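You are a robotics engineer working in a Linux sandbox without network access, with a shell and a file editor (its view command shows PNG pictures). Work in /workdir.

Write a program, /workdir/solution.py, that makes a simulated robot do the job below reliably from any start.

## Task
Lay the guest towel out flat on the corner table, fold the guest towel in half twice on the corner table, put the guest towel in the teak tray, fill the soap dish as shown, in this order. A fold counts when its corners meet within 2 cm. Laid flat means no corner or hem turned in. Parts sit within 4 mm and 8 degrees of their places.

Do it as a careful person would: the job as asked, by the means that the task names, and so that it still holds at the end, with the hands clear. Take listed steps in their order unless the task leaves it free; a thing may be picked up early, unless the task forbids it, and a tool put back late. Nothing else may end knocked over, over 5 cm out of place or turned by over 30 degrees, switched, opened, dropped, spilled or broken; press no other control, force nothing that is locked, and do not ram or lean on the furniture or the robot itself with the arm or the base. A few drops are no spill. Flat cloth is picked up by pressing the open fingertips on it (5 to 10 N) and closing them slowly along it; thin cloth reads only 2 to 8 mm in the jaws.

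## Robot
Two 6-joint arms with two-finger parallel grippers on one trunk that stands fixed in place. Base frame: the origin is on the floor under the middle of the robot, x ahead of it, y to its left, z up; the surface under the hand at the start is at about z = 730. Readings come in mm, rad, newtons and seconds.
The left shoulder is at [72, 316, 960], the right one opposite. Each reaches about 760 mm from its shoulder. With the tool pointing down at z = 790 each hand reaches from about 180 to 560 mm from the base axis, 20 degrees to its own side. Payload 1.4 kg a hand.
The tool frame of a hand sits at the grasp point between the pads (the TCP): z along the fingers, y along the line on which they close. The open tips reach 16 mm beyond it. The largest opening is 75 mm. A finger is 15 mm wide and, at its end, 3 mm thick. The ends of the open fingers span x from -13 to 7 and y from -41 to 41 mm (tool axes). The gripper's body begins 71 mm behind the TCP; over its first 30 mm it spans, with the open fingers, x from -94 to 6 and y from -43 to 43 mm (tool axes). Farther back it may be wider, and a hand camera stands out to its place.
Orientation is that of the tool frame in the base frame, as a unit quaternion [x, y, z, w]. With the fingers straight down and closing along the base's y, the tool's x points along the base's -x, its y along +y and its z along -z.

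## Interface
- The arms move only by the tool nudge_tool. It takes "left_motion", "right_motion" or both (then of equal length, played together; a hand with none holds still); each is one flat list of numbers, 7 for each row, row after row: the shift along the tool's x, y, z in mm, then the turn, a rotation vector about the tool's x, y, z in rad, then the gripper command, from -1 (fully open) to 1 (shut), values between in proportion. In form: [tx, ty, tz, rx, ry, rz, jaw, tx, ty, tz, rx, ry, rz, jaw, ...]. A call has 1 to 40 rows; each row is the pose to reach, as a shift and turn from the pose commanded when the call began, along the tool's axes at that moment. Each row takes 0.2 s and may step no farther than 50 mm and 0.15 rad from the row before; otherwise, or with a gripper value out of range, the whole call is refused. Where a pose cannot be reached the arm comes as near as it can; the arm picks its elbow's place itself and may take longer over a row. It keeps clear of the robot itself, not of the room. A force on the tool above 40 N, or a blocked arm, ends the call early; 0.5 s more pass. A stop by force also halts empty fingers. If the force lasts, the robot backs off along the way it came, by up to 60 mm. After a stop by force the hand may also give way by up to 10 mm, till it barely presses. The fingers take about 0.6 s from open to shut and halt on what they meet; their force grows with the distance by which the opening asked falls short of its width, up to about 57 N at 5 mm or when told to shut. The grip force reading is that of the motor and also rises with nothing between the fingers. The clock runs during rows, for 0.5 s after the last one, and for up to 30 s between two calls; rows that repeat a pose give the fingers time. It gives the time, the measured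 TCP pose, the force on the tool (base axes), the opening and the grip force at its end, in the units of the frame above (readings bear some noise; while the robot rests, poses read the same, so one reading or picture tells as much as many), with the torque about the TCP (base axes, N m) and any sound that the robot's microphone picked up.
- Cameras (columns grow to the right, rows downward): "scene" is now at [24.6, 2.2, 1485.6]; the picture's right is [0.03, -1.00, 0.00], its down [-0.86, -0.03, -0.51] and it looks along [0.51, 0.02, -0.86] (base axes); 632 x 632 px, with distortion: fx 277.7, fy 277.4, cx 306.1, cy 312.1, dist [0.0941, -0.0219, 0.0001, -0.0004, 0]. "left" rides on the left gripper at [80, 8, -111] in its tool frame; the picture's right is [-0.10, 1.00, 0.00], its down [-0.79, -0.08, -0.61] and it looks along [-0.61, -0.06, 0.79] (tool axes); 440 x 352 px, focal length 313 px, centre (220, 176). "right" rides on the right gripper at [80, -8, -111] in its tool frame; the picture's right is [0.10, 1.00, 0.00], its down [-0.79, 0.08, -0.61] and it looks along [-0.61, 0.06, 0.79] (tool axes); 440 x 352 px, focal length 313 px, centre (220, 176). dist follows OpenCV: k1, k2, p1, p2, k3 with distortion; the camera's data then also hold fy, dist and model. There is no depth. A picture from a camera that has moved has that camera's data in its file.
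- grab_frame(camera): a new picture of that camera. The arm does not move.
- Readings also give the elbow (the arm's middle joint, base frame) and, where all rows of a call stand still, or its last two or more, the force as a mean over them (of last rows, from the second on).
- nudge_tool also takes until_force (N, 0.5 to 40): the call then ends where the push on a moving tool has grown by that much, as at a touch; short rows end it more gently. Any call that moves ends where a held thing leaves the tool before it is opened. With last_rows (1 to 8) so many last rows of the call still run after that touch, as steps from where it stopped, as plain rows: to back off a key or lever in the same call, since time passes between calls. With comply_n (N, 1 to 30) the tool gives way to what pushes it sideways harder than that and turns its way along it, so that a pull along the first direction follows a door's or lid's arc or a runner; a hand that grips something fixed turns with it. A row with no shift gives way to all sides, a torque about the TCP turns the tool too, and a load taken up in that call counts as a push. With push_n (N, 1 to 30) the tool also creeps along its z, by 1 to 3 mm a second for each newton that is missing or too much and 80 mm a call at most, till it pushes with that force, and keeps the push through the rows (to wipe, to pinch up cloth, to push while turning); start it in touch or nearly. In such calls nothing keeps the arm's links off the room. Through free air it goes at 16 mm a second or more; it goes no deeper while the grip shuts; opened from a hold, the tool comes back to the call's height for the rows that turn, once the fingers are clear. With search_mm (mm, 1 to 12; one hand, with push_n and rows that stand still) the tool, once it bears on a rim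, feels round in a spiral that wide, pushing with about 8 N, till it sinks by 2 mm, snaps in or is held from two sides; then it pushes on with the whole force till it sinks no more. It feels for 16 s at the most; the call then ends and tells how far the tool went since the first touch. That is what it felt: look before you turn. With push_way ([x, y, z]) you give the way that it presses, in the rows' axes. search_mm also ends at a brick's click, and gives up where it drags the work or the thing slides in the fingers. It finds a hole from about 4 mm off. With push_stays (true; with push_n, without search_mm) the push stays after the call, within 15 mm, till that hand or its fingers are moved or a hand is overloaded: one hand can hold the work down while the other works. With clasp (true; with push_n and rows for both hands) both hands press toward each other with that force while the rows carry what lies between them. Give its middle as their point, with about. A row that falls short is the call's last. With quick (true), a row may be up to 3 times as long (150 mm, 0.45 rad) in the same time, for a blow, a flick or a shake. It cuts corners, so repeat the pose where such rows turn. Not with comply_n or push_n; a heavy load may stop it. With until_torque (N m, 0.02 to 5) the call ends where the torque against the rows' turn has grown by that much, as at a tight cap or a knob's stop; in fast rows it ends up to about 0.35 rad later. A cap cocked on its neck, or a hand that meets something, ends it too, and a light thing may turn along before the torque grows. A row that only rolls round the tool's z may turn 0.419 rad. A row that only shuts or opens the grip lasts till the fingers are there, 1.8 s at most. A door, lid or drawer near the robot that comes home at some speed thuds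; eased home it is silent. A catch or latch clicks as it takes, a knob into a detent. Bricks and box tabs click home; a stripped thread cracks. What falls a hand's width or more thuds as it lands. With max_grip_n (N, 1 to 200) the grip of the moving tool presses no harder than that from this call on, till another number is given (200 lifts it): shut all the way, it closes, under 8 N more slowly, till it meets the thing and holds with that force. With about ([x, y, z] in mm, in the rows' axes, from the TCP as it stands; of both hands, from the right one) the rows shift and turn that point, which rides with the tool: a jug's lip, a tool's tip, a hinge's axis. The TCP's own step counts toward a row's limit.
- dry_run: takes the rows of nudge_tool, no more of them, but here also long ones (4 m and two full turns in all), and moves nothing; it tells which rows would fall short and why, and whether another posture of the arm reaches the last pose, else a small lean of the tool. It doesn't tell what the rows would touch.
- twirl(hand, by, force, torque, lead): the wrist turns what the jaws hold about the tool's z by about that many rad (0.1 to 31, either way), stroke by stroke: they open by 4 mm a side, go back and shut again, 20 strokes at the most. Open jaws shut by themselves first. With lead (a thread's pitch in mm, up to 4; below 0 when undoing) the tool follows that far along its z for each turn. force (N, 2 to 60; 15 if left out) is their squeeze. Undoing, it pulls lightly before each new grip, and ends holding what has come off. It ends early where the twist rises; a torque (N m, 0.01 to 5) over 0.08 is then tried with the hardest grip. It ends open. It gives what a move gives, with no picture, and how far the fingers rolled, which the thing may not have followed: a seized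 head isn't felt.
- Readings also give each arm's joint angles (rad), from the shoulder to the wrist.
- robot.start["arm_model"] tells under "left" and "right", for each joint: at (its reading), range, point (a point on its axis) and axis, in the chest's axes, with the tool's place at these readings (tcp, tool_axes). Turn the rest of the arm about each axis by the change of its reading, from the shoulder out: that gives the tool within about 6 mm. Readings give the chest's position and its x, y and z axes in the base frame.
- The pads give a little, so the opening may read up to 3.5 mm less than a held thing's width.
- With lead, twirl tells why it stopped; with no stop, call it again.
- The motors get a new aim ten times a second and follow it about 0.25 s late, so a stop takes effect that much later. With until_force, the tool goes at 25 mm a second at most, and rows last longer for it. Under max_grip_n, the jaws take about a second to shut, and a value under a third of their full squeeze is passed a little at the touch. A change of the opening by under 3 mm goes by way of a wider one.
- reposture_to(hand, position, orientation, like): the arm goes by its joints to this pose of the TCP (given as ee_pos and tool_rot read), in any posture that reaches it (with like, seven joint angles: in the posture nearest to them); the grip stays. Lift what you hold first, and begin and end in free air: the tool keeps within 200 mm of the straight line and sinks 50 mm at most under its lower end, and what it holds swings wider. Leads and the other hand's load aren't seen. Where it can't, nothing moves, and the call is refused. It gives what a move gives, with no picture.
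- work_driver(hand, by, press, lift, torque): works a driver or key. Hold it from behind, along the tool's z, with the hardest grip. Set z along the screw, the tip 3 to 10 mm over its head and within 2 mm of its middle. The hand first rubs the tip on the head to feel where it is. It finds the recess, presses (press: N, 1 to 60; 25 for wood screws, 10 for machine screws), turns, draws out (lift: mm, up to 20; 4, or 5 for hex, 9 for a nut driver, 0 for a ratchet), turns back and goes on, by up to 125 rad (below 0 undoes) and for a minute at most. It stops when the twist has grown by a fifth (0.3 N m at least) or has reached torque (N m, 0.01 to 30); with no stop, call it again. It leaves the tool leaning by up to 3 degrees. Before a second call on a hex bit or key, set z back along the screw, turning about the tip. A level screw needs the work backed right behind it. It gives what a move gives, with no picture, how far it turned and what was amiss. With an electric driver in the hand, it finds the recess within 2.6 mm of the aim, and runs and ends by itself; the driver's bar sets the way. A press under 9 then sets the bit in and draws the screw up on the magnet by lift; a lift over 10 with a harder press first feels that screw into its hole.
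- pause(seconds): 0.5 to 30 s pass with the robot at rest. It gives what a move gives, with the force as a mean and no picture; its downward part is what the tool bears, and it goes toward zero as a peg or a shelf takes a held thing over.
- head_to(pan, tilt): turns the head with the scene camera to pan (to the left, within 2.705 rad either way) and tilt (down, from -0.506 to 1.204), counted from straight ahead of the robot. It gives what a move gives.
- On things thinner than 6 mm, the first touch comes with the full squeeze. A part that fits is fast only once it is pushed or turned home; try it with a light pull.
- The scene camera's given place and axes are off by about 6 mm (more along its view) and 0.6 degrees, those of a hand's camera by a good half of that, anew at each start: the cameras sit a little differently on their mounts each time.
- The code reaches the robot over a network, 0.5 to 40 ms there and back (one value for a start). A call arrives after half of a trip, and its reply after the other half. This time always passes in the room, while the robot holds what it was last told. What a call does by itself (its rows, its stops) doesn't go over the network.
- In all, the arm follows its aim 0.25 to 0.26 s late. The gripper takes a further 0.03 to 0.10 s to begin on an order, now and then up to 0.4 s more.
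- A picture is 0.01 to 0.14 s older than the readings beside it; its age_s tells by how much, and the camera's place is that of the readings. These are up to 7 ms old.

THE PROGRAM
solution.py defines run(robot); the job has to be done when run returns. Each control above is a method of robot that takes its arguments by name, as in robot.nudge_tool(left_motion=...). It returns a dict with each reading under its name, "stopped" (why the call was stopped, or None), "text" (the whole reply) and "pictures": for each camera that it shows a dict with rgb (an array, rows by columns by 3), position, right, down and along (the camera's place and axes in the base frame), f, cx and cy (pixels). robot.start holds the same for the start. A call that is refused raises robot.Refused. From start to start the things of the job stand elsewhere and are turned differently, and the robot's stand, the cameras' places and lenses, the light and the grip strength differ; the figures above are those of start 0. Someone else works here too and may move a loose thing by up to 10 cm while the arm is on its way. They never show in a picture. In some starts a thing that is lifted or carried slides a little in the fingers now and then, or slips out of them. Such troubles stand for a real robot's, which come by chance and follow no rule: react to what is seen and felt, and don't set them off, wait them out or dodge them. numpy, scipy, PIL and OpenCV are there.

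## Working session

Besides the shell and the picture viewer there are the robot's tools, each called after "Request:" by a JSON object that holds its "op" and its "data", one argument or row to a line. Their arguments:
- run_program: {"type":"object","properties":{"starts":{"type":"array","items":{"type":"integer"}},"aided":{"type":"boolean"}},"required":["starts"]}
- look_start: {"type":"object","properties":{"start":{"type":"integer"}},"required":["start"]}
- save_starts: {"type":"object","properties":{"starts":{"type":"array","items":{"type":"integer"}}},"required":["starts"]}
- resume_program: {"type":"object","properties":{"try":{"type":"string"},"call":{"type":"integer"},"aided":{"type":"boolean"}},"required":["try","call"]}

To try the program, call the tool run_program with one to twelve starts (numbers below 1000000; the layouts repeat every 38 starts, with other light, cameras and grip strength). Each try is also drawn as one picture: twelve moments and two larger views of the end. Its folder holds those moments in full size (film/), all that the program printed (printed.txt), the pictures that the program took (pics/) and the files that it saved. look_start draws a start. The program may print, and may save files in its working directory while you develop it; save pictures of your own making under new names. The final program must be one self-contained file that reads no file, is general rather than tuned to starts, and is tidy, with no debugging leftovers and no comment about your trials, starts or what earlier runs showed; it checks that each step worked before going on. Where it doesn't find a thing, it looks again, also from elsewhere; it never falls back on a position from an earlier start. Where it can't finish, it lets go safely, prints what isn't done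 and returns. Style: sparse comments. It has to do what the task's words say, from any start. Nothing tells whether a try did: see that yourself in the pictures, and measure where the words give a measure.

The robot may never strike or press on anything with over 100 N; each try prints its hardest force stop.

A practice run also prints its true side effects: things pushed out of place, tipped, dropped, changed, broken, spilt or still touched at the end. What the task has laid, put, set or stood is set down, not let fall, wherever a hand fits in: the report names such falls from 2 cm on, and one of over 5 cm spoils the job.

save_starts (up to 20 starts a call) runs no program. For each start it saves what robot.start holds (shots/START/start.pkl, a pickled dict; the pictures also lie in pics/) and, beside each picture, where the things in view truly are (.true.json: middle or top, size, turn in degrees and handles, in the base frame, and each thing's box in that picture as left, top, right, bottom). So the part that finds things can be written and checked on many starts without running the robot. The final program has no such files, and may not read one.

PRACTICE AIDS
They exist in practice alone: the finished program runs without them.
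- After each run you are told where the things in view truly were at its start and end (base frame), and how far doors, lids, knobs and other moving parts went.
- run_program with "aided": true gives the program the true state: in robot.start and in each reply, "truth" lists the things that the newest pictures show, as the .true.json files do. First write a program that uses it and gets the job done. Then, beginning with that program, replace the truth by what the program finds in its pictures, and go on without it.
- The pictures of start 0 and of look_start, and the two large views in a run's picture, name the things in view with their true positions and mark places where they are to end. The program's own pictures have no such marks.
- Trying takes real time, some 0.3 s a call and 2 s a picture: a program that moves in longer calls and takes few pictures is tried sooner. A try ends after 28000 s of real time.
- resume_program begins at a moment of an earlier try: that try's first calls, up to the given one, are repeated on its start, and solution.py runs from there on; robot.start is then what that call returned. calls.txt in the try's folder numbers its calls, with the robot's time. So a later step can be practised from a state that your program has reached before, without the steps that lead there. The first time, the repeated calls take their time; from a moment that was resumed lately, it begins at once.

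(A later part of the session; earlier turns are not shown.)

View /workdir/v/s.png

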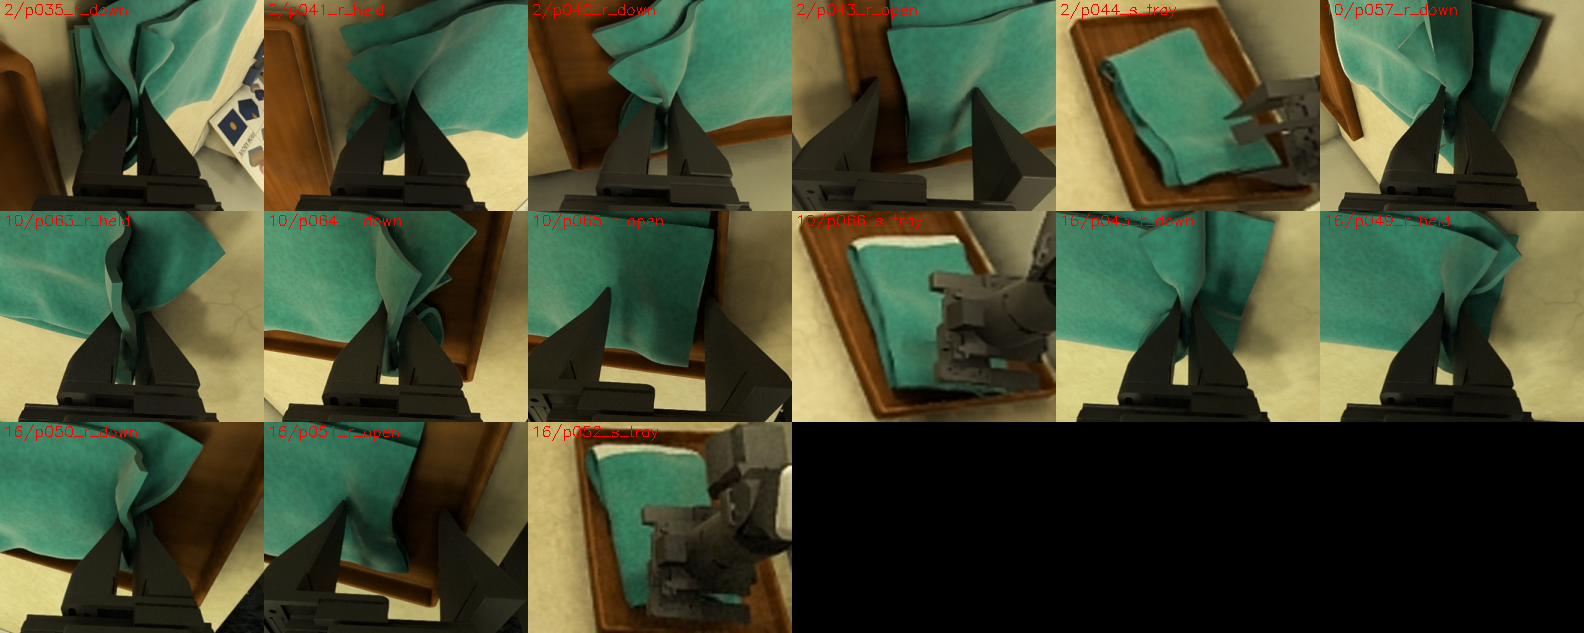

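```bash
cd /workdir; wc -l src/*; cat src/a_geom.py src/b_vision.py src/c_motion.py
```

```text
  169 src/a_geom.py
  196 src/b_vision.py
  238 src/c_motion.py
  128 src/d_clothvision.py
  123 src/d_partvision.py
  167 src/e_bench.py
  233 src/f_parts.py
  298 src/g_towel.py
  172 src/h_fold.py
   26 src/i_main.py
 1750 total
"""Lays out a guest towel, folds it twice, puts it in the tray and fills the soap dish.

Lengths are in mm, angles in rad. A pose is (x, y, z, heading, lean_x, lean_y): the hand
camera looks along the heading, and the lean is the way the fingers point off the vertical.
"""
import re

import cv2
import numpy as np
from scipy import ndimage
from scipy.optimize import least_squares
from scipy.spatial.transform import Rotation

TABLE_Z = 730.0
TABLE_SIZE = (590.0, 1130.0)
TOWEL_LENGTH, TOWEL_WIDTH = 500.0, 300.0
# A seated part is the box of its colour that shows once it is in the dish.
SIZES = {"tray": (320.0, 220.0, 28.0), "dish": (107.0, 67.0, 17.0), "lid": (107.0, 67.0, 29.0),
         "drainer": (96.0, 56.0, 22.0), "bar": (68.0, 40.0, 21.0),
         "seated lid": (107.0, 67.0, 46.0), "seated drainer": (96.0, 56.0, 10.0), "seated bar": (68.0, 40.0, 10.0)}
COLOURS = {"tray": "wood", "lid": "blue", "dish": "blue", "drainer": "wood", "bar": "pink"}
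KNOB_HEIGHT = 45.0
CARD_WIDTH, CARD_HEIGHT, CARD_SLOPE = 420.0, 265.0, 0.362

SIDES = ("left", "right")
BASES = {"left": np.array([60.0, 300.0]), "right": np.array([60.0, -300.0])}
PLATE_FRONT, PLATE_SIDE, PLATE_Z = 168.0, 440.0, 866.0
TIP = 16.0
OPEN, SHUT = 75.0, 0.0
UP = np.array([0.0, 0.0, 1.0])
DOWN = np.diag([-1.0, 1.0, -1.0])


class Trouble(Exception):
    """A step did not work out."""


def persist(work, recover, tries):
    for left in reversed(range(tries)):
        try:
            return work()
        except Trouble as trouble:  #D
            note('TROUBLE', trouble); print('!', str(trouble)[4:28]); recover()  #D
            if not left: raise  #D
        except Trouble:
            recover()
            if not left:
                raise


# ---------------------------------------------------------------- geometry

def norm(v):
    return np.linalg.norm(v, axis=-1)


def unit(v):
    return v / np.maximum(norm(v), 1e-9)[..., None]


def way(angle):
    return np.stack([np.cos(angle), np.sin(angle)], -1)


def angle_of(v):
    return np.arctan2(v[..., 1], v[..., 0])


def across(v):
    return np.stack([-v[..., 1], v[..., 0]], -1)


def wrap(angle, period=2 * np.pi):
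    return (angle + period / 2) % period - period / 2


def at_height(xy, z):
    xy = np.asarray(xy, float)
    return np.concatenate([xy, np.broadcast_to(z, xy.shape[:-1])[..., None]], -1)


def rot(vector):
    return Rotation.from_rotvec(vector).as_matrix()


def rot_z(angle):
    return rot(np.multiply.outer(angle, UP))


def rot_vector(matrix):
    return Rotation.from_matrix(matrix).as_rotvec()


def product(*axes):
    return np.stack(np.meshgrid(*axes, indexing="ij"), -1).reshape(-1, len(axes))


def climb(score, start, steps, halvings=3):
    """Maximises score by moving one coordinate at a time."""
    best, top = np.array(start, float), score(np.array(start, float))
    for scale in 0.5 ** np.arange(halvings + 1):
        for _ in range(12):
            trials = best + scale * np.vstack([np.diag(steps), -np.diag(steps)])
            values = [score(trial) for trial in trials]
            if max(values) <= top:
                break
            best, top = trials[np.argmax(values)], max(values)
    return best, top


class Rect:
    """A rectangle on the table; size[0] runs along yaw."""

    def __init__(self, centre, yaw, size):
        self.centre, self.yaw = np.array(centre[:2], float), float(yaw)
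        self.size = np.array(size[:2], float)
        self.axes = np.array([way(self.yaw), across(way(self.yaw))])

    def world(self, local):
        return self.centre + np.asarray(local, float) @ self.axes

    def local(self, xy):
        return (np.asarray(xy, float) - self.centre) @ self.axes.T

    def corners(self):
        return self.world(np.array([[1, 1], [1, -1], [-1, -1], [-1, 1]]) * self.size / 2)

    def outline(self, count=8):
        corners = self.corners()
        return np.linspace(corners, np.roll(corners, -1, 0), count, endpoint=False, axis=1).reshape(-1, 2)

    def moved(self, ahead, aside=0):
        return Rect(self.world((ahead, aside)), self.yaw, self.size)

    def grown(self, margin):
        return Rect(self.centre, self.yaw, self.size + 2 * np.asarray(margin))

    def distance(self, xy):
        return box_distance(self.local(xy), self.size / 2)

    def gap(self, other):
        return min(self.distance(other.outline()).min(), other.distance(self.outline()).min())


def box_distance(local, half):
    excess = np.abs(local) - half
    return norm(np.maximum(excess, 0)) + np.minimum(excess.max(-1), 0)


class Grid:
    """Cells over a Rect: columns along its first axis, rows along its second."""

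    def __init__(self, rect, step):
        self.rect, self.step = rect, step
        columns, rows = (rect.size / step).astype(int)
        self.shape = rows, columns
        self.points = self.xy(np.dstack(np.meshgrid(np.arange(columns), np.arange(rows))))

    def xy(self, cells):
        return self.rect.world(np.asarray(cells) * self.step - self.rect.size / 2)

    def cells(self, xy):
        return (self.rect.local(xy) + self.rect.size / 2) / self.step

    def peak(self, image):
        _, value, _, cell = cv2.minMaxLoc(image)
        return value, self.xy(cell)


# ---------------------------------------------------------------- pictures

def sample(image, uv):
    """Interpolates the image at pixel places; zero outside it."""
    flat = np.asarray(uv, np.float32).reshape(-1, 2)
    count = len(flat)
    flat = np.pad(flat, ((0, -count % 512), (0, 0))).reshape(-1, 512, 2)
    values = cv2.remap(image, np.clip(flat, -9, 9999), None, cv2.INTER_LINEAR)
    return values.reshape((-1,) + image.shape[2:])[:count].reshape(np.shape(uv)[:-1] + image.shape[2:])


def ramp(values, zero, one):
    return np.clip((values - zero) / (one - zero), 0, 1).astype(np.float32)


def disc(radius):
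    return cv2.getStructuringElement(cv2.MORPH_ELLIPSE, (2 * int(round(radius)) + 1,) * 2)


class View:
    """A picture with its camera, and for each colour how surely a pixel has it."""

    def __init__(self, picture):
        self.rgb = cv2.GaussianBlur(np.asarray(picture["rgb"], np.float32), (0, 0), 0.6)
        self.eye = np.array(picture["position"], float)
        self.axes = np.array([picture["right"], picture["down"], picture["along"]], float).T
        self.focal = np.array([picture["f"], picture.get("fy", picture["f"])], float)
        self.centre = np.array([picture["cx"], picture["cy"]], float)
        self.lens = np.array(picture.get("dist", np.zeros(5)), float)
        self.colours = self._classify()
        self.clear = np.ones(self.rgb.shape[:2], np.float32)

    def _classify(self):
        red, green, blue = np.moveaxis(np.log(self.rgb + 4), -1, 0)
        warm, cool = red - green, blue - green
        ahead = at_height(product(np.arange(220, 660, 5), np.arange(-500, 600, 5)), TABLE_Z)
        tints = self.read(np.dstack([warm, cool, green]), ahead)
        table = np.array([0.09, -0.39, 5.1])
        tints = tints[(np.abs(tints - table) < [0.14, 0.2, 0.9]).all(1)]
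        if len(tints) > 30:
            table = np.median(tints[tints[:, 2] >= np.median(tints[:, 2])], 0)
        warm, cool, light = warm - table[0], cool - table[1], green - table[2]
        lit = ramp(light, -2.7, -2.3)
        self.light = light
        self.tints = {
            "blue": 0.6 * ramp(cool - warm, 0.05, 0.35) + 0.4 * ramp(cool - warm, 0.35, 1.0),
            "wood": ramp(warm, 0.05, 0.4),
            "pink": ramp(warm + cool, 0.03, 0.25) * ramp(warm, -0.04, 0.02),
        }
        return {
            "teal": ramp(warm, -0.2, -0.42) * ramp(cool + warm, 0.1, -0.1) * lit,
            "blue": ramp(cool + warm, 0.0, 0.15) * ramp(cool - warm, 0.45, 0.62) * lit,
            "wood": ramp(warm, 0.12, 0.26) * ramp(cool, -0.08, -0.22),
            "brass": ramp(warm - cool, -0.1, 0.4),
            "pink": ramp(warm + cool, 0.1, 0.22) * ramp(warm, 0.04, 0.1) * ramp(light, -1.1, -0.8),
            "beige": ramp(np.abs(warm), 0.16, 0.08) * ramp(np.abs(warm + cool), 0.22, 0.1) * ramp(light, -0.8, -0.3),
        }

    def pixels(self, points):
        seen = (np.asarray(points, float) - self.eye) @ self.axes
        x, y = np.moveaxis(seen[..., :2] / np.maximum(seen[..., 2:], 1), -1, 0)
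        k1, k2, p1, p2, k3 = self.lens
        r2 = np.minimum(x * x + y * y, 3.5)
        gain = 1 + r2 * (k1 + r2 * (k2 + r2 * k3))
        bent = [x * gain + 2 * p1 * x * y + p2 * (r2 + 2 * x * x), y * gain + p1 * (r2 + 2 * y * y) + 2 * p2 * x * y]
        return np.stack(bent, -1) * self.focal + self.centre

    def read(self, image, points):
        return sample(image, self.pixels(points))

    def chart(self, image, grid, z):
        """The image as seen from straight above, true to scale at height z."""
        return self.read(image, at_height(grid.points, z))

    def cover(self, points):
        """Marks the pixels that the hull of these points covers."""
        seen = (points - self.eye) @ self.axes
        flat = np.float32(seen[:, :2] / np.maximum(seen[:, 2:], 1))
        hull = points[cv2.convexHull(flat, returnPoints=False)[:, 0]]
        border = self.pixels(np.linspace(hull, np.roll(hull, -1, 0), 12, axis=1).reshape(-1, 3))
        mask = np.zeros(self.rgb.shape[:2], np.float32)
        return cv2.fillPoly(mask, [np.round(16 * np.clip(border, -2000, 2000)).astype(np.int32)], 1, shift=4)


def box_points(rect, height):
    return np.vstack([at_height(rect.corners(), TABLE_Z), at_height(rect.corners(), TABLE_Z + height)])


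def plate_cover(view):
    plate = product([-60, PLATE_FRONT + 10], [-PLATE_SIDE - 10, PLATE_SIDE + 10])
    return view.cover(at_height(plate, PLATE_Z))


def find_table(view):
    """The table top, by the drop in brightness across its four edges."""
    shown = 1 - plate_cover(view)
    layers = np.dstack([view.light, view.colours["beige"], shown])

    def drop(inner, outer):
        fall = np.clip(inner[..., 0] - outer[..., 0], -0.1, 0.4)
        return fall * (0.3 + inner[..., 1]) * (inner[..., 2] * outer[..., 2] > 0.99)

    step, found = 6.0, []
    depth, length = (np.array(TABLE_SIZE) / step).astype(int)
    for yaw in np.radians(np.arange(-60, 61, 1.5)):
        grid = Grid(Rect(500 * way(yaw), yaw, (1200, 2400)), step)
        chart, total = view.chart(layers, grid, TABLE_Z), 0
        for axis, half, extent in ((1, depth // 2, (1, length)), (0, length // 2, (depth, 1))):
            for sign in (1, -1):
                edge = drop(np.roll(chart, 2 * sign, axis), np.roll(chart, -sign, axis))
                total = total + np.roll(cv2.blur(edge, extent), -sign * half, axis)
        total += 0.5 * cv2.blur(chart[..., 1], (depth, length))
        fits = grid.rect.grown(-np.array(TABLE_SIZE) / 2).distance(grid.points) < -20
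        found.append(grid.peak(total * fits) + (yaw,))
    _, centre, yaw = max(found, key=lambda item: item[0])

    def score(guess):
        rect = Rect(guess, guess[2], TABLE_SIZE)
        rings = [[rect.grown(sign * margin).outline(60) for margin in (4, 8, 14)] for sign in (-1, 1)]
        return drop(*view.read(layers, at_height(rings, TABLE_Z))).mean()

    best, value = climb(score, [*centre, yaw], [8, 8, 0.02])
    return Rect(best, best[2], TABLE_SIZE) if value > 0.05 else None


def card_points(foot, yaw, spots):
    """Places on the leaflet's face, given as (to the left, up) from the middle of its foot."""
    left, up = np.moveaxis(np.asarray(spots, float), -1, 0)
    xy = np.multiply.outer(left, across(way(yaw))) + np.multiply.outer(up * CARD_SLOPE, way(yaw))
    return at_height(np.asarray(foot)[..., None, :2] + xy, TABLE_Z + up)


def find_card(view, table):
    """The leaflet's foot line, by the pattern of its pictures."""
    patch = product([-24, 0, 24], [-14, 0, 14])
    blue = np.vstack([patch + spot for spot in ((115, 195), (125, 82), (-5, 75), (-165, 72), (-110, 72))])
    wood = patch * 0.6 + (-22, 208)
    blank = np.vstack([product([58, -66, -205], [50, 75, 100]), product(np.linspace(-190, 190, 12), [12, 135])])
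    inks = cv2.GaussianBlur(np.dstack([view.colours["blue"], view.colours["wood"]]), (0, 0), 1.5)

    def score(foot, yaw):
        ink = [view.read(inks, card_points(foot, yaw, spots)) for spots in (blue, wood, blank)]
        return ink[0][..., 0].mean(-1) + 0.3 * ink[1][..., 1].mean(-1) - ink[2].sum(-1).mean(-1)

    feet = table.world(product(np.arange(-20, 220, 8), np.arange(-360, 480, 8)))
    trials = [(score(feet, yaw), yaw) for yaw in table.yaw + np.arange(-0.3, 0.31, 0.1)]
    values, yaw = max(trials, key=lambda trial: trial[0].max())
    best, value = climb(lambda guess: score(guess, guess[2]), [*feet[values.argmax()], yaw], [4, 4, 0.04])
    return Rect(best, best[2], (0, CARD_WIDTH)) if value > 0.25 else None


def find_box(view, evidence, table, name):
    """Where the thing's outline in the picture holds the most evidence."""
    size, grid = SIZES[name], Grid(table.grown(30), 5.0)
    chart, found, knob = view.chart(evidence, grid, TABLE_Z + size[2] / 2), [], 0
    if name == "lid":
        brass = view.chart(view.colours["brass"], grid, TABLE_Z + KNOB_HEIGHT)
        blue = view.chart(np.maximum(evidence, 0), grid, TABLE_Z + size[2])
        knob = cv2.blur(brass, (3, 3)) * ramp(cv2.blur(blue, (11, 11)), 0.4, 0.65)
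    stamp = Grid(Rect((0, 0), table.yaw, [10 * np.ceil(norm(size[:2]) / 10)] * 2), grid.step)
    for yaw in np.radians(np.arange(0, 180, 10)):
        kernel = ramp(Rect((0, 0), yaw, size).distance(stamp.points), 5, 0)
        found.append(grid.peak(cv2.filter2D(chart, -1, kernel / kernel.sum()) + knob) + (yaw,))
    share, centre, yaw = max(found, key=lambda item: item[0])

    grid = Grid(Rect(centre, 0, [1.8 * size[0]] * 2), size[0] / 130)
    chart = view.chart(evidence, grid, TABLE_Z)

    def score(guess):
        rays = box_points(Rect(guess, guess[2], size), size[2]) - view.eye
        shadow = (view.eye + rays * (TABLE_Z - view.eye[2]) / rays[:, 2:])[:, :2]
        hull = cv2.convexHull(np.round(16 * grid.cells(shadow)).astype(np.int32))
        return (cv2.fillConvexPoly(np.zeros_like(chart), hull, 1, shift=4) * chart).sum()

    best, _ = climb(score, [*centre, yaw], [4, 4, 0.08])
    return Rect(best, best[2], size), share


def find_things(view, table, card, stacked=()):
    """The tray and the soap set; the parts named in stacked lie in the dish already."""
    face = product([-CARD_WIDTH / 2, CARD_WIDTH / 2], [25, CARD_HEIGHT])
    free = view.cover(box_points(table, 30)) * (1 - view.cover(card_points(card.centre, card.yaw, face)))
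    free *= 1 - plate_cover(view)
    things = {}
    for name in COLOURS:
        if name not in stacked:
            shade = view.colours[COLOURS[name]]
            for part in ("drainer", "bar") * (name == "dish"):
                shade = np.maximum(shade, view.colours[COLOURS[part]] * (1 if part in stacked else 0.4))
            rect, share = find_box(view, shade * free - view.colours["beige"], table, name)
            if share > 0.2:
                things[name] = rect
                free *= 1 - view.cover(box_points(rect.grown(3), SIZES[name][2]))
    return things


# ---------------------------------------------------------------- arms

# Balls round an arm, as (link, x, y, z, radius); the links are hand, wrist and forearm.
FINGER_BALLS = [(0, -3, y, 0, 14) for y in (-28, 28)] + [(0, -12, y, -45, 25) for y in (-42, 42)]
LOOSE_BALLS = np.array(FINGER_BALLS + [
    (0, -15, -42, -88, 28), (0, -15, 42, -88, 28), (0, -72, -18, -90, 28), (0, -72, 18, -90, 28), (0, -44, 0, -125, 32),
    (0, -104, -35, -83, 12), (0, -104, 35, -83, 12), (0, -44, 0, -166, 34), (0, 82, 0, -113, 22),
    (1, 66, 0, -8, 42), (1, 0, 0, -74, 52), (2, 0, 0, -84, 42)])
TIGHT_BALLS = np.array([
    (0, 95, 0, -128, 8), (0, 80, 0, -110, 18), (0, 14, 50, -68, 8), (0, 14, -50, -68, 8), (0, -65, -31, -135, 8), (0, -66, 32, -124, 5),
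    (0, -107, 35, -81, 5), (0, -100, -35, -87, 3), (0, -5, -22, 0, 20), (0, -5, 22, 0, 20), (1, 54, 0, 0, 29),
    (1, 0, 0, 4, 31), (1, 85, -16, 17, 10), (1, 66, 0, -26, 31), (1, 81, 15, 6, 17), (1, 84, -21, -5, 11),
    (1, 3, 0, -63, 48), (2, 11, 0, -61, 35), (2, 0, 0, -100, 42), *[(2, 0, 0, z, 48) for z in (-135, -170, -205, -240)]])
UPPER_ARM, FOREARM, WRIST = 264.0, 252.24, 74.0
LEANS = np.array(sorted(product(*[np.arange(-1.2, 1.21, 0.05)] * 2), key=norm))


def frame(pose):
    pose = np.asarray(pose, float)
    return rot(at_height(-across(pose[..., 4:6]), 0.0)) @ rot_z(pose[..., 3]) @ DOWN


def bearing(side, point):
    return angle_of(np.asarray(point, float)[..., :2] - BASES[side])


def make_pose(xy, z, heading, lean=(0, 0)):
    return np.array([xy[0], xy[1], z, heading, lean[0], lean[1]], float)


def shifted(pose, xy=(0, 0), z=0):
    return pose[:6] + make_pose(xy, z, 0)


def pose_of(side, position, axes):
    lean = unit(axes[:2, 2]) * np.arccos(np.clip(-axes[2, 2], -1, 1))
    level = frame(make_pose((0, 0), 0, 0, lean)).T @ axes
    out = bearing(side, position)
    return make_pose(position, position[2], out + wrap(-angle_of(level[:, 0]) - out), lean)


def arm_chain(side, poses, balls):
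    """For each pose the slack to the joint limits (in about mm), and the centres of the balls."""
    axes = frame(poses)
    fingers = axes[:, :, 2]
    palm = poses[:, :3] - 166.3 * fingers - 44 * axes[:, :, 0]
    out = at_height(way(bearing(side, palm)), 0.0)
    aside = np.cross(UP, out)
    swing = np.arcsin(np.clip((fingers * aside).sum(1), -1, 1))[:, None]
    pitch = np.arctan2(-fingers[:, 2], (fingers * out).sum(1))[:, None]
    link = np.cos(pitch) * out - np.sin(pitch) * UP
    level = np.cos(swing) * aside - np.sin(swing) * link
    roll = np.arccos(np.clip((axes[:, :, 1] * level).sum(1), -1, 1))
    shoulder, wrist = at_height(BASES[side], 960.0) + 20 * out, palm - WRIST * link
    span = norm(wrist - shoulder)
    bend = np.arccos(np.clip((span ** 2 - UPPER_ARM ** 2 - FOREARM ** 2) / (2 * UPPER_ARM * FOREARM), -1, 1))
    tip = np.arctan2(((wrist - shoulder) * out).sum(1), (wrist - shoulder)[:, 2])
    tip -= np.arctan2(FOREARM * np.sin(bend), UPPER_ARM + FOREARM * np.cos(bend))
    flex = pitch[:, 0] - tip - bend + 1.3306
    joints = np.min([2.74 - bend, 1.49 - np.abs(flex), 1.3 - np.abs(swing[:, 0]), 2.01 - roll, tip + 1.0], 0)
    elbow = shoulder + UPPER_ARM * (np.sin(tip)[:, None] * out + np.cos(tip)[:, None] * UP)
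    links = [axes] + [np.stack([np.cross(along, aside), aside, along], 2) for along in (link, unit(wrist - elbow))]
    origins, links = np.stack([poses[:, :3], palm, wrist], 1)[:, balls[:, 0]], np.stack(links, 1)[:, balls[:, 0]]
    return np.minimum(509 - span, 100 * joints), origins + (links * balls[:, None, 1:4]).sum(-1)


def arm_gaps(left, right):
    """The gaps between the arms, given by the centres of their balls."""
    radii = np.float32(TIGHT_BALLS[:, 4])
    squares = sum((left[..., :, None, axis] - right[..., None, :, axis]) ** 2 for axis in range(3))
    return (np.sqrt(squares) - (radii[:, None] + radii)).min((-1, -2))


class Arms:
    """Moves the hands through poses in the base frame, clear of the known obstacles."""

    def __init__(self, robot):
        self.robot, self.reading = robot, robot.start
        self.obstacles = [(Rect((PLATE_FRONT - 130, 0), 0, (260, 2 * PLATE_SIDE)), 0, PLATE_Z)]
        self.swing = {"left": 0.6, "right": 0.0}
        self.tilt = {side: np.zeros(2) for side in SIDES}
        self.aim = {side: np.append(self.pose(side), OPEN) for side in SIDES}
        self.adrift = set(SIDES)

    def pose(self, side):
        axes = Rotation.from_quat(self.reading[side + "_tool_rot"]).as_matrix()
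        pose = pose_of(side, self.reading[side + "_ee_pos"], axes)
        return 2 * pose - self.as_read(side, pose)

    def as_read(self, side, poses):
        """The poses less the tilt (outward, sideways) that the hand has beyond its readings."""
        poses = np.array(poses, float)
        out = way(bearing(side, poses))
        poses[..., 4:6] -= out * self.tilt[side][0] + across(out) * self.tilt[side][1]
        return poses

    def add_tilt(self, side, tilt):
        told = self.as_read(side, self.aim[side])
        self.tilt[side] += tilt
        self.aim[side] += told - self.as_read(side, self.aim[side])

    def gap(self, side):
        return self.reading[side + "_finger_gap"]

    def give(self, side):
        """How far the hand yields upward for each newton."""
        return (norm(self.aim[side][:2] - BASES[side]) / 350) ** 2

    def deeper(self, side, depth):
        """The aim, shifted so that the yielding arm presses straight down."""
        return shifted(self.aim[side], -0.45 * depth * way(bearing(side, self.aim[side])), -depth)

    def slack(self, side, poses):
        """How far each pose stays from joint limits and obstacles; negative if it will not do."""
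        slack, centres = arm_chain(side, np.atleast_2d(self.as_read(side, poses)), LOOSE_BALLS)
        radii = LOOSE_BALLS[:, 4]
        above = (centres[..., 2] - radii)[:, len(FINGER_BALLS):].min(1) - TABLE_Z
        slack = np.minimum(slack, above - 12)
        for rect, low, high in self.obstacles:
            local = at_height(rect.local(centres[..., :2]), centres[..., 2] - (low + high) / 2)
            gaps = box_distance(local, np.append(rect.size, high - low) / 2) - radii
            slack = np.minimum(slack, gaps.min(1) - 8)
        return slack

    def balls(self, side, poses):
        return np.float32(arm_chain(side, np.atleast_2d(self.as_read(side, poses)), TIGHT_BALLS)[1])

    def eased(self, side, pose):
        """The pose with as little extra lean as makes it possible."""
        for leans in (LEANS[:1], LEANS[:150], LEANS):
            trials = np.tile(pose, (len(leans), 1))
            trials[:, 4:6] += leans
            slack = np.minimum(self.slack(side, trials), 0)
            if slack.max() == 0:
                break
        return trials[slack.argmax()]

    def stance(self, side, point, headings, costs=0, cant=0.1):
        """The best pose at a point for one of the headings, with the fingertips nearly level, and its cost."""
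        headings = np.atleast_1d(headings)
        out = bearing(side, point)
        index, ahead, aside = product(range(len(headings)), np.arange(-0.6, 0.66, 0.04), np.linspace(-cant, cant, 9)).T
        index = index.astype(int)
        heading = out + wrap(headings[index] - out)
        lean = way(heading) * ahead[:, None] + across(way(heading)) * aside[:, None]
        poses = np.column_stack([np.tile(point, (len(index), 1)), heading, lean])
        cost = np.broadcast_to(costs, headings.shape)[index] + np.abs(ahead) + 0.4 * np.abs(aside) / max(cant, 0.1)
        cost += 0.03 * np.abs(heading - out) + np.where(self.slack(side, poses) < 3, np.inf, 0)
        return poses[cost.argmin()], cost.min()

    def move(self, ways, speed=40, rest=0, **options):
        """Takes each hand through its poses, in step; a seventh number in a pose is the jaws' opening."""
        paths = {side: [self.aim[side]] for side in ways}
        for goals in zip(*[np.atleast_2d(poses) if isinstance(poses, np.ndarray) else poses for poses in ways.values()]):
            legs = [(paths[side][-1], self.eased(side, np.append(goal, paths[side][-1][6])[:7]))
                    for side, goal in zip(ways, goals)]
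            count = max(self._rows_for(start, end, speed) for start, end in legs)
            for side, (start, end) in zip(ways, legs):
                paths[side] += [self.eased(side, pose) for pose in np.linspace(start, end, count + 1)[1:]]
        gaps = arm_gaps(*[self.balls(side, paths.get(side, self.aim[side])) for side in SIDES])
        if gaps.min() < 30: note('gap', gaps.min())  #D
        paths = np.stack([paths[side] for side in ways], 1)
        rows = []
        for start, end, gap in zip(paths, paths[1:], np.minimum(gaps[:-1], gaps[1:])):
            # Each arm lags its aim, so hands that are close together have to go slowly.
            stride = np.clip(0.4 * (gap - 8), 4, 49)
            count = max(self._rows_for(*leg, stride, 0.148) for leg in zip(start, end))
            rows += list(np.linspace(start, end, count + 1)[1:])
        rows += rows[-1:] * rest
        return all(self._send(list(ways), np.array(rows[k:k + 40]), options) for k in range(0, len(rows), 40))

    @staticmethod
    def _rows_for(start, end, speed, turn=0.12):
        step = end - start
        return int(np.ceil(max(norm(step[:3]) / speed, abs(step[6]) / speed, 1,
                               8 * norm(rot_vector(frame(start + step / 8) @ frame(start).T)) / turn,
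                               8 * norm(rot_vector(frame(end - step / 8) @ frame(end).T)) / turn)))

    def _send(self, sides, rows, options):
        motions = {}
        for side, path in zip(sides, rows.transpose(1, 0, 2)):
            axes, path = frame(self.as_read(side, self.aim[side])), self.as_read(side, path)
            steps = [(path[:, :3] - self.aim[side][:3]) @ axes, rot_vector(axes.T @ frame(path)),
                     np.clip(1 - 2 * path[:, 6:] / OPEN, -1, 1)]
            motions[side + "_motion"] = np.hstack(steps).ravel().tolist()
        self.reading = self.robot.nudge_tool(**motions, **options)
        done = not self.reading["stopped"] and "short" not in self.reading["text"]
        for side, goal in zip(sides, rows[-1]):
            self.aim[side] = goal if done else np.append(self.pose(side), goal[6])
        if not done:
            self.adrift.update(sides)
        # Cloth that settles in the jaws ends a call just as a lost thing does.
        slip = re.search(r"row (\d+).*left the tool", self.reading["stopped"] or "")
        if slip:
            return self.move(dict(zip(sides, rows[int(slip[1]) - 1:].transpose(1, 0, 2))), 45, **options)
        return done

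    def grip(self, sides, opening, speed=25, **options):
        return self.move({side: np.append(self.aim[side][:6], opening) for side in sides}, speed, **options)

    def travel(self, goals, speed=45, safe=TABLE_Z + 100):
        """Lifts the hands, swings them round their bases and lowers them to their goals."""
        ways = {}
        for side, goal in goals.items():
            ends = np.array([self.aim[side], np.append(goal, self.aim[side][6])[:7]])
            ends[:, 2] = np.maximum(ends[:, 2], safe)
            poses = np.linspace(*ends, 4)
            radii, angles = np.linspace(*norm(ends[:, :2] - BASES[side]), 4), np.linspace(*bearing(side, ends), 4)
            poses[:, :2] = BASES[side] + radii[:, None] * way(angles)
            ways[side] = list(poses) + [goal]
        return self.move(ways, speed)

    def settle(self, goals, tolerance=1.0, rounds=3):
        """Corrects the aim until the hands are read at their goals."""
        for _ in range(rounds):
            misses = {side: goal[:6] - self.pose(side) for side, goal in goals.items()}
            if max(max(norm(miss[:3]), 60 * norm(miss[3:])) for miss in misses.values()) < tolerance:
                break
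            limit = np.repeat([15, 0.08], 3)
            self.move({side: self.aim[side][:6] + np.clip(miss, -limit, limit) for side, miss in misses.items()})

    def park(self, sides=SIDES):
        """Takes the hands out of the scene camera's view of the table."""
        goals = {}
        for side in sides:
            out = self.swing[side]
            goal = make_pose(BASES[side] + 330 * way(out), 1210, out, 1.5 * way(out))
            if norm(goal - self.aim[side][:6]) > 1:
                goals[side] = goal
        if goals:
            self.travel(goals)
        for side in self.adrift & set(goals):
            turn = Rotation.from_matrix(frame(self.as_read(side, goals[side]))).as_quat()
            self.reading = self.robot.reposture_to(hand=side, position=goals[side][:3].tolist(), orientation=turn.tolist())
            self.aim[side] = np.append(goals[side], self.aim[side][6])
            self.adrift.remove(side)
```

```bash
cd /workdir; cat src/g_towel.py
```

```text
# ---------------------------------------------------------------- handling the towel

SIGNS = {"left": 1, "right": -1}
OTHER = {"left": "right", "right": "left"}
PINCH_OPENING, CLOSED = 52.0, 4.0
TOUCH_Z = CLOTH_Z + TIP
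PRESS = 17.0
PRESS_Z = TOUCH_Z - PRESS
NEAR = -TOWEL_WIDTH / 2
DIAGONAL_SPAN = 490.0


def pinch_point(corner, heading, margin=6, opening=PINCH_OPENING):
    """Where to set the hand so that both fingertips stand just inside a corner."""
    inward = way(corner.out + np.pi + np.array([1, -1]) * (np.pi - corner.spread) / 2)
    depths = margin + opening / 2 * np.abs(inward @ across(way(heading))) + 8 * np.abs(inward @ way(heading))
    return corner.tip + np.linalg.solve(inward, depths)


def tips_at(xy, stance, above=0):
    """The pose with the fingertips that far above a place on the cloth."""
    return np.append(at_height(xy, CLOTH_Z + above) - TIP * frame(stance)[:, 2], stance[3:6])


def tips_of(pose):
    return pose[:3] + TIP * frame(pose)[:, 2]


def trailing(length, run):
    """Stops (distance gone, height of the fingertips) that lay hanging cloth down with its hem trailing."""
    heights = np.array([1.06, 0.85, 0.55, 0.25, 0]) * length
    return zip(np.array([0, 0.35, 0.72, 0.92, 1]) * length + np.array([0, 0.6, 0.8, 0.9, 1]) * (run - length), heights)


class Towel:
    """Lays the towel out on the site, a Rect whose first axis points away from the robot."""

    def __init__(self, bench, site):
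        self.bench, self.arms, self.site = bench, bench.arms, site
        self.turns, self.skews = dict.fromkeys(SIDES, 0.0), dict.fromkeys(SIDES, 0.0)
        self.view = self.border = None

    def look(self):
        self.view = self.bench.look()
        self.border = towel_outline(self.view, self.bench.table)

    def corners(self):
        self.look()
        corners = find_corners(self.view, self.border)
        if not corners:
            raise Trouble("the towel shows no corner")
        return corners

    def corner_stance(self, side, corner, twist=0.0):
        turns = np.arange(-12, 12) * np.pi / 12
        costs = 0.5 * np.abs(wrap(turns - twist, np.pi)) + 0.1 * np.abs(turns)
        return self.arms.stance(side, at_height(corner.tip - 30 * way(corner.out), PRESS_Z), corner.out + turns, costs)

    def outline(self):
        """Looks at the towel, and gives the Rect round it and the widest gap between the two."""
        self.arms.park()
        self.look()
        box = bounding_rect(self.border, self.site.yaw)
        dent = norm(box.outline(20)[:, None] - self.border).min(1).max()
        note('outline', box.centre, np.degrees(box.yaw), box.size, 'dent', dent)  #D
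        return box, dent

    def corner_of(self, box, row, side):
        out = box.yaw + np.arctan2(SIGNS[side], row)
        return fit_corner(self.view, Corner(self.border[np.argmax(self.border @ way(out))], out), 15)

    def press(self, poses, tolerance=4):
        """Sets the fingertips down on the cloth, and gives the points that they met."""
        arms = self.arms
        hover = {side: shifted(pose, z=16) for side, pose in poses.items()}
        arms.move({side: shifted(pose, arms.aim[side][:2] - arms.pose(side)[:2]) for side, pose in hover.items()}, speed=15, rest=1)
        arms.settle(hover, tolerance, 2)
        spots = {side: tips_of(arms.pose(side))[:2] for side in poses}
        arms.move({side: shifted(arms.deeper(side, 9 * arms.give(side)), z=pose[2] - arms.aim[side][2])
                   for side, pose in poses.items()}, speed=15, rest=1)
        for _ in range(3):
            lacks = {side: 9 - arms.reading[side + "_ft_force"][2] for side in poses}
            deeper = {side: arms.deeper(side, min(lack * arms.give(side), 12)) for side, lack in lacks.items() if lack > 2}
            if deeper:
                arms.move(deeper, speed=6)
        return {side: at_height(spot, tips_of(arms.pose(side))[2]) for side, spot in spots.items()}

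    def gather(self, sides):
        """Closes the pressed fingertips along the cloth and lifts the pleats; lets all go again unless all hold."""
        arms = self.arms
        down = {side: np.append(arms.deeper(side, -3 * arms.give(side)), arms.aim[side][6]) for side in sides}
        arms.move({side: np.append(down[side][:6], SHUT) for side in sides}, speed=12, rest=1)
        arms.move({side: shifted(arms.aim[side], z=arms.pose(side)[2] + 28 - arms.aim[side][2]) for side in sides}, speed=20)
        if not all(map(self.holds, sides)):
            note('EMPTY'); print('empty')  #D
            arms.move({side: [pose[:6], pose, shifted(pose, z=60)] for side, pose in down.items()}, speed=12)

    def pinch(self, side, corner):
        """Pinches a corner, aiming by the hand camera, and at another angle if the fingers stay empty."""
        outward = self.site.yaw + SIGNS[side] * np.pi / 2
        for twist in (0, np.pi / 4, -np.pi / 4):
            stance, _ = self.corner_stance(side, corner, twist)
            self.arms.travel({side: np.append(tips_at(pinch_point(corner, stance[3]), stance, 28), PINCH_OPENING)})
            seen = sure_corner(self.bench.look(side), corner, 30)
            note('pinch', side, corner.tip, 'seen', seen.tip - corner.tip, 'fit %.2f' % seen.fit, np.degrees([seen.out, seen.spread, *stance[3:]]))  #D
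            self.turns[side] = outward + wrap(seen.out - outward) - stance[3]
            self.skews[side] = (seen.tip - corner.tip) @ self.site.axes[0]
            self.press({side: tips_at(pinch_point(seen, stance[3]), stance)})
            self.gather([side])
            if self.holds(side):
                return
        raise Trouble("the fingers do not get hold of the towel")

    def holds(self, side):
        return self.arms.aim[side][6] == SHUT and self.arms.gap(side) > 1

    def check_hold(self, sides):
        if not all(map(self.holds, sides)):
            raise Trouble("the towel is not in the fingers")

    def holding(self, side, local, height, out):
        """The pose over a place on the site in which the held corner points out (counted towards its own side)."""
        xy = self.site.world(np.add(local, (self.skews[side], 0)))
        ahead = bearing(side, xy)
        heading = self.site.yaw + SIGNS[side] * out - self.turns[side]
        return make_pose(xy, TOUCH_Z + height, np.clip(heading, ahead - 1.8, ahead + 1.8))

    def carry(self, stops, span, out, **options):
        """Moves both hands abreast through (depth on the site, height) stops."""
        self.arms.move({side: [self.holding(side, (depth, SIGNS[side] * span / 2), height, out) for depth, height in stops]
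                        for side in SIDES}, **{"speed": 25, **options})
        self.check_hold(SIDES)

    def span(self):
        return norm(self.arms.pose("left")[:3] - self.arms.pose("right")[:3])

    def stretch(self, depth, height, out):
        """Lifts the hands and parts them until the cloth holds them back; gives the span that it allows."""
        for span in np.arange(self.span() - 40, 600, 25):
            self.carry([(depth, height)], span, out)
            note('stretch', span, self.span())  #D
            if span - self.span() > 11:
                break
        return 1.5 * self.span() - 0.5 * span

    def release(self, strokes):
        """Undoes the pinches: the fingertips spread the cloth as they open, and stroke it out."""
        arms = self.arms
        down = {side: arms.deeper(side, 7 + 3 * arms.give(side)) for side in strokes}
        arms.move({side: [down[side], np.append(shifted(down[side], stroke / 2, 2), PINCH_OPENING), shifted(down[side], stroke, 4)]
                   for side, stroke in strokes.items()}, speed=10, rest=1)
        arms.move({side: shifted(arms.pose(side), z=30) for side in strokes}, speed=20)

    def draw_tail(self, side):
        """Lets the towel hang from one hand, then trails it so that its lowest corner lies free."""
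        sign = SIGNS[side]
        top = self.site.world((-40, -sign * 130))
        ahead = bearing(side, top)
        start = self.arms.aim[side]
        hanging = make_pose(top, 1330, ahead, 1.5 * way(ahead))
        rising = make_pose((start[:2] + top) / 2, 1080, (start[3] + ahead) / 2, 0.6 * way(ahead))
        self.arms.move({side: [rising, hanging]}, speed=30, rest=3)
        self.check_hold([side])
        peek('hang')  #D
        self.arms.move({side: [self.holding(side, (-40, sign * aside), height, np.pi / 2)
                               for aside, height in ((70, 460), (250, 360), (290, 230))]}, speed=25)
        self.check_hold([side])

    def free_hand(self, side):
        arms = self.arms
        arms.move({side: shifted(arms.aim[side], -35 * SIGNS[side] * self.site.axes[1], TOUCH_Z + 8 - arms.aim[side][2])})
        self.release({side: np.zeros(2)})
        arms.park([side])

    def lay_diagonal(self):
        """Works from any heap to a hold on two opposite corners, and lays the towel down folded between them."""
        self.arms.park()
        options = [(self.corner_stance(side, corner), side, corner) for corner in self.corners()[:4] for side in SIDES]
        _, first, corner = min(options, key=lambda o: 0.05 * o[0][1] - o[2].quality
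                               - 0.03 * SIGNS[o[1]] * np.sin(o[2].out - self.site.yaw))
        self.pinch(first, corner)
        for _ in range(3):
            self.draw_tail(first)
            second = OTHER[first]
            self.pinch(second, max(self.corners(), key=lambda c: SIGNS[second] * self.site.local(c.tip)[1] + 60 * c.quality))
            span = self.stretch(NEAR + 260, 280, np.pi / 2)
            peek('diag')  #D
            self.carry([(NEAR + 285 - gone, max(height, 30)) for gone, height in trailing(220, 255)], span - 10, np.pi / 2)
            if span > DIAGONAL_SPAN:
                return
            # The first hand held a fold, but what hung lowest is sure to be a corner.
            print('swap')  #D
            self.free_hand(first)
            first = second
        raise Trouble("the towel does not come open")

    def take_long_edge(self):
        """Changes one hand over to the corner of the upper layer; the stripe tells on which side that lies."""
        side = "right" if stripe_slant(self.bench.look(), self.site) > 0 else "left"
        self.free_hand(side)
        expected = self.site.world((NEAR + 240, SIGNS[side] * 130))
        self.pinch(side, min(self.corners(), key=lambda c: norm(c.tip - expected) - 100 * c.quality))
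        note('slant', side, stripe_slant(self.view, self.site))  #D

    def lay(self):
        """Lays the towel down by its long edge, after sweeping its hem over the table to make it trail."""
        span = self.stretch(NEAR + 150, 320, np.pi / 4)
        back = NEAR - np.clip(self.site.world((NEAR, 0))[0] - PLATE_FRONT - 28, 10, 70)
        overhangs = self.bench.table.distance(self.site.world((back, 0))) > 28
        run_up = [(back, 320), (back, 220 if overhangs else 280), (NEAR + 100, 210)]
        sweep = run_up + [(NEAR + 220, 175), (NEAR + 290, 195), (NEAR + 310, 320)]
        self.carry(2 * sweep, span, np.pi / 4, speed=35)
        self.carry(run_up + [(NEAR + 185, 135), (NEAR + 240, 60), (NEAR + 275, 2)], span, np.pi / 4)
        peek('laid')  #D
        self.release({side: np.array([16, SIGNS[side] * 20]) @ self.site.axes for side in SIDES})

    def smooth(self, box, row):
        """Strokes the far (row 1) or near (row -1) corners outward."""
        arms, site, spots, pulls, stances = self.arms, self.site, {}, {}, {}
        border = site.local(self.border)
        tips = {side: border[np.argmax(border @ [row, SIGNS[side]])] for side in SIDES}
        hem = max(site.local(box.centre)[0] - box.size[0] / 2, NEAR)
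        goal = hem + TOWEL_WIDTH + 10 if row > 0 else hem - 8
        for side, tip in tips.items():
            outward = np.array([[row], [SIGNS[side]]]) * site.axes
            lack = TOWEL_LENGTH / 2 - abs(box.local(site.world(tip))[1])
            spots[side] = site.world(tip) - [15, 28] @ outward
            pulls[side] = np.clip([row * (goal - tip[0]) - 3, 17 + lack], [0, 20], [80, 50]) @ outward
            stances[side], _ = arms.stance(side, at_height(spots[side] + pulls[side], PRESS_Z),
                                           angle_of(outward.sum(0)) + np.arange(-6, 6) * np.pi / 6, cant=0.6)
        arms.travel({side: np.append(tips_at(spots[side], stances[side], 32), PINCH_OPENING) for side in SIDES})
        shifts = {side: outline_shift(self.bench.look(side), self.border, spots[side]) for side in SIDES}
        note('smooth', row, pulls, shifts)  #D
        arms.grip(SIDES, CLOSED)
        self.press({side: tips_at(spots[side] + shifts[side], stances[side], 5) for side in SIDES})
        arms.move({side: shifted(arms.aim[side], pulls[side]) for side in SIDES}, speed=10, rest=1)
        arms.move({side: shifted(arms.aim[side], z=60) for side in SIDES}, speed=15)

    def flaws(self, box):
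        """For each corner how far it is from lying flat; up to one will do."""
        tips = {(row, side): self.corner_of(box, row, side).tip for row in (1, -1) for side in SIDES}
        rim = box.outline(20)
        dents, flaws = norm(rim[:, None] - self.border).min(1), {}
        for (row, side), tip in tips.items():
            width, length = norm(tip - tips[-row, side]), norm(tip - tips[row, OTHER[side]])
            dent = dents[(box.local(rim) * [row, SIGNS[side]] >= 0).all(1)].max()
            own = max(dent / 24, norm(self.border - tip).min() / 13)
            flaws[row, side] = max((TOWEL_WIDTH - width) / 16, (TOWEL_LENGTH - length) / 13, own), own
        note('flaws', np.array(list(flaws.values())).ravel())  #D
        return flaws

    def flatten(self, strokes=0):
        """Smooths the towel if it lies open on its site, and tells whether it then lies flat."""
        row = -1
        for left in reversed(range(strokes + 1)):
            box, dent = self.outline()
            if np.abs(self.site.size - box.size).max() > 70 or dent > 100 or norm(box.centre - self.site.centre) > 100:
                break
            flaws = self.flaws(box)
            if max(flaws.values())[0] < 1:
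                return True
            if left:
                row = max(flaws, key=lambda corner: flaws[corner][1] - 0.5 * (corner[0] == row))[0]
                self.smooth(box, row)
        return False

    def make_room(self):
        """Slides the tray and lifts the loose parts off the site."""
        bench = self.bench
        bench.refresh()
        bench.reserved = [self.site, self.outline()[0]]
        if self.site.gap(bench.find("tray")) < CLEARANCE:
            slide_tray(bench, tray_berth(bench, self.site))
        for name in SEATS:
            if name in bench.things and self.site.gap(bench.things[name]) < CLEARANCE:
                part = Part(bench, name)
                persist(part.set_aside, part.put_down, 3)

    def lay_flat(self):
        if not self.flatten():
            self.make_room()
            self.lay_diagonal()
            self.take_long_edge()
            self.lay()
            if not self.flatten(6):
                raise Trouble("the towel does not lie flat")

    def put_down(self):
        """Lays what the hands hold of the towel on the site and lets go."""
        arms, sides = self.arms, list(filter(self.holds, SIDES))
        arms.park([side for side in SIDES if side not in sides])
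        if len(sides) == 1:
            self.draw_tail(*sides)
        if sides:
            arms.move({side: [self.holding(side, (-30, SIGNS[side] * 220 / len(sides)), height, np.pi / 2) for height in (200, 20)]
                       for side in sides}, speed=25)
        arms.grip(SIDES, OPEN)
```

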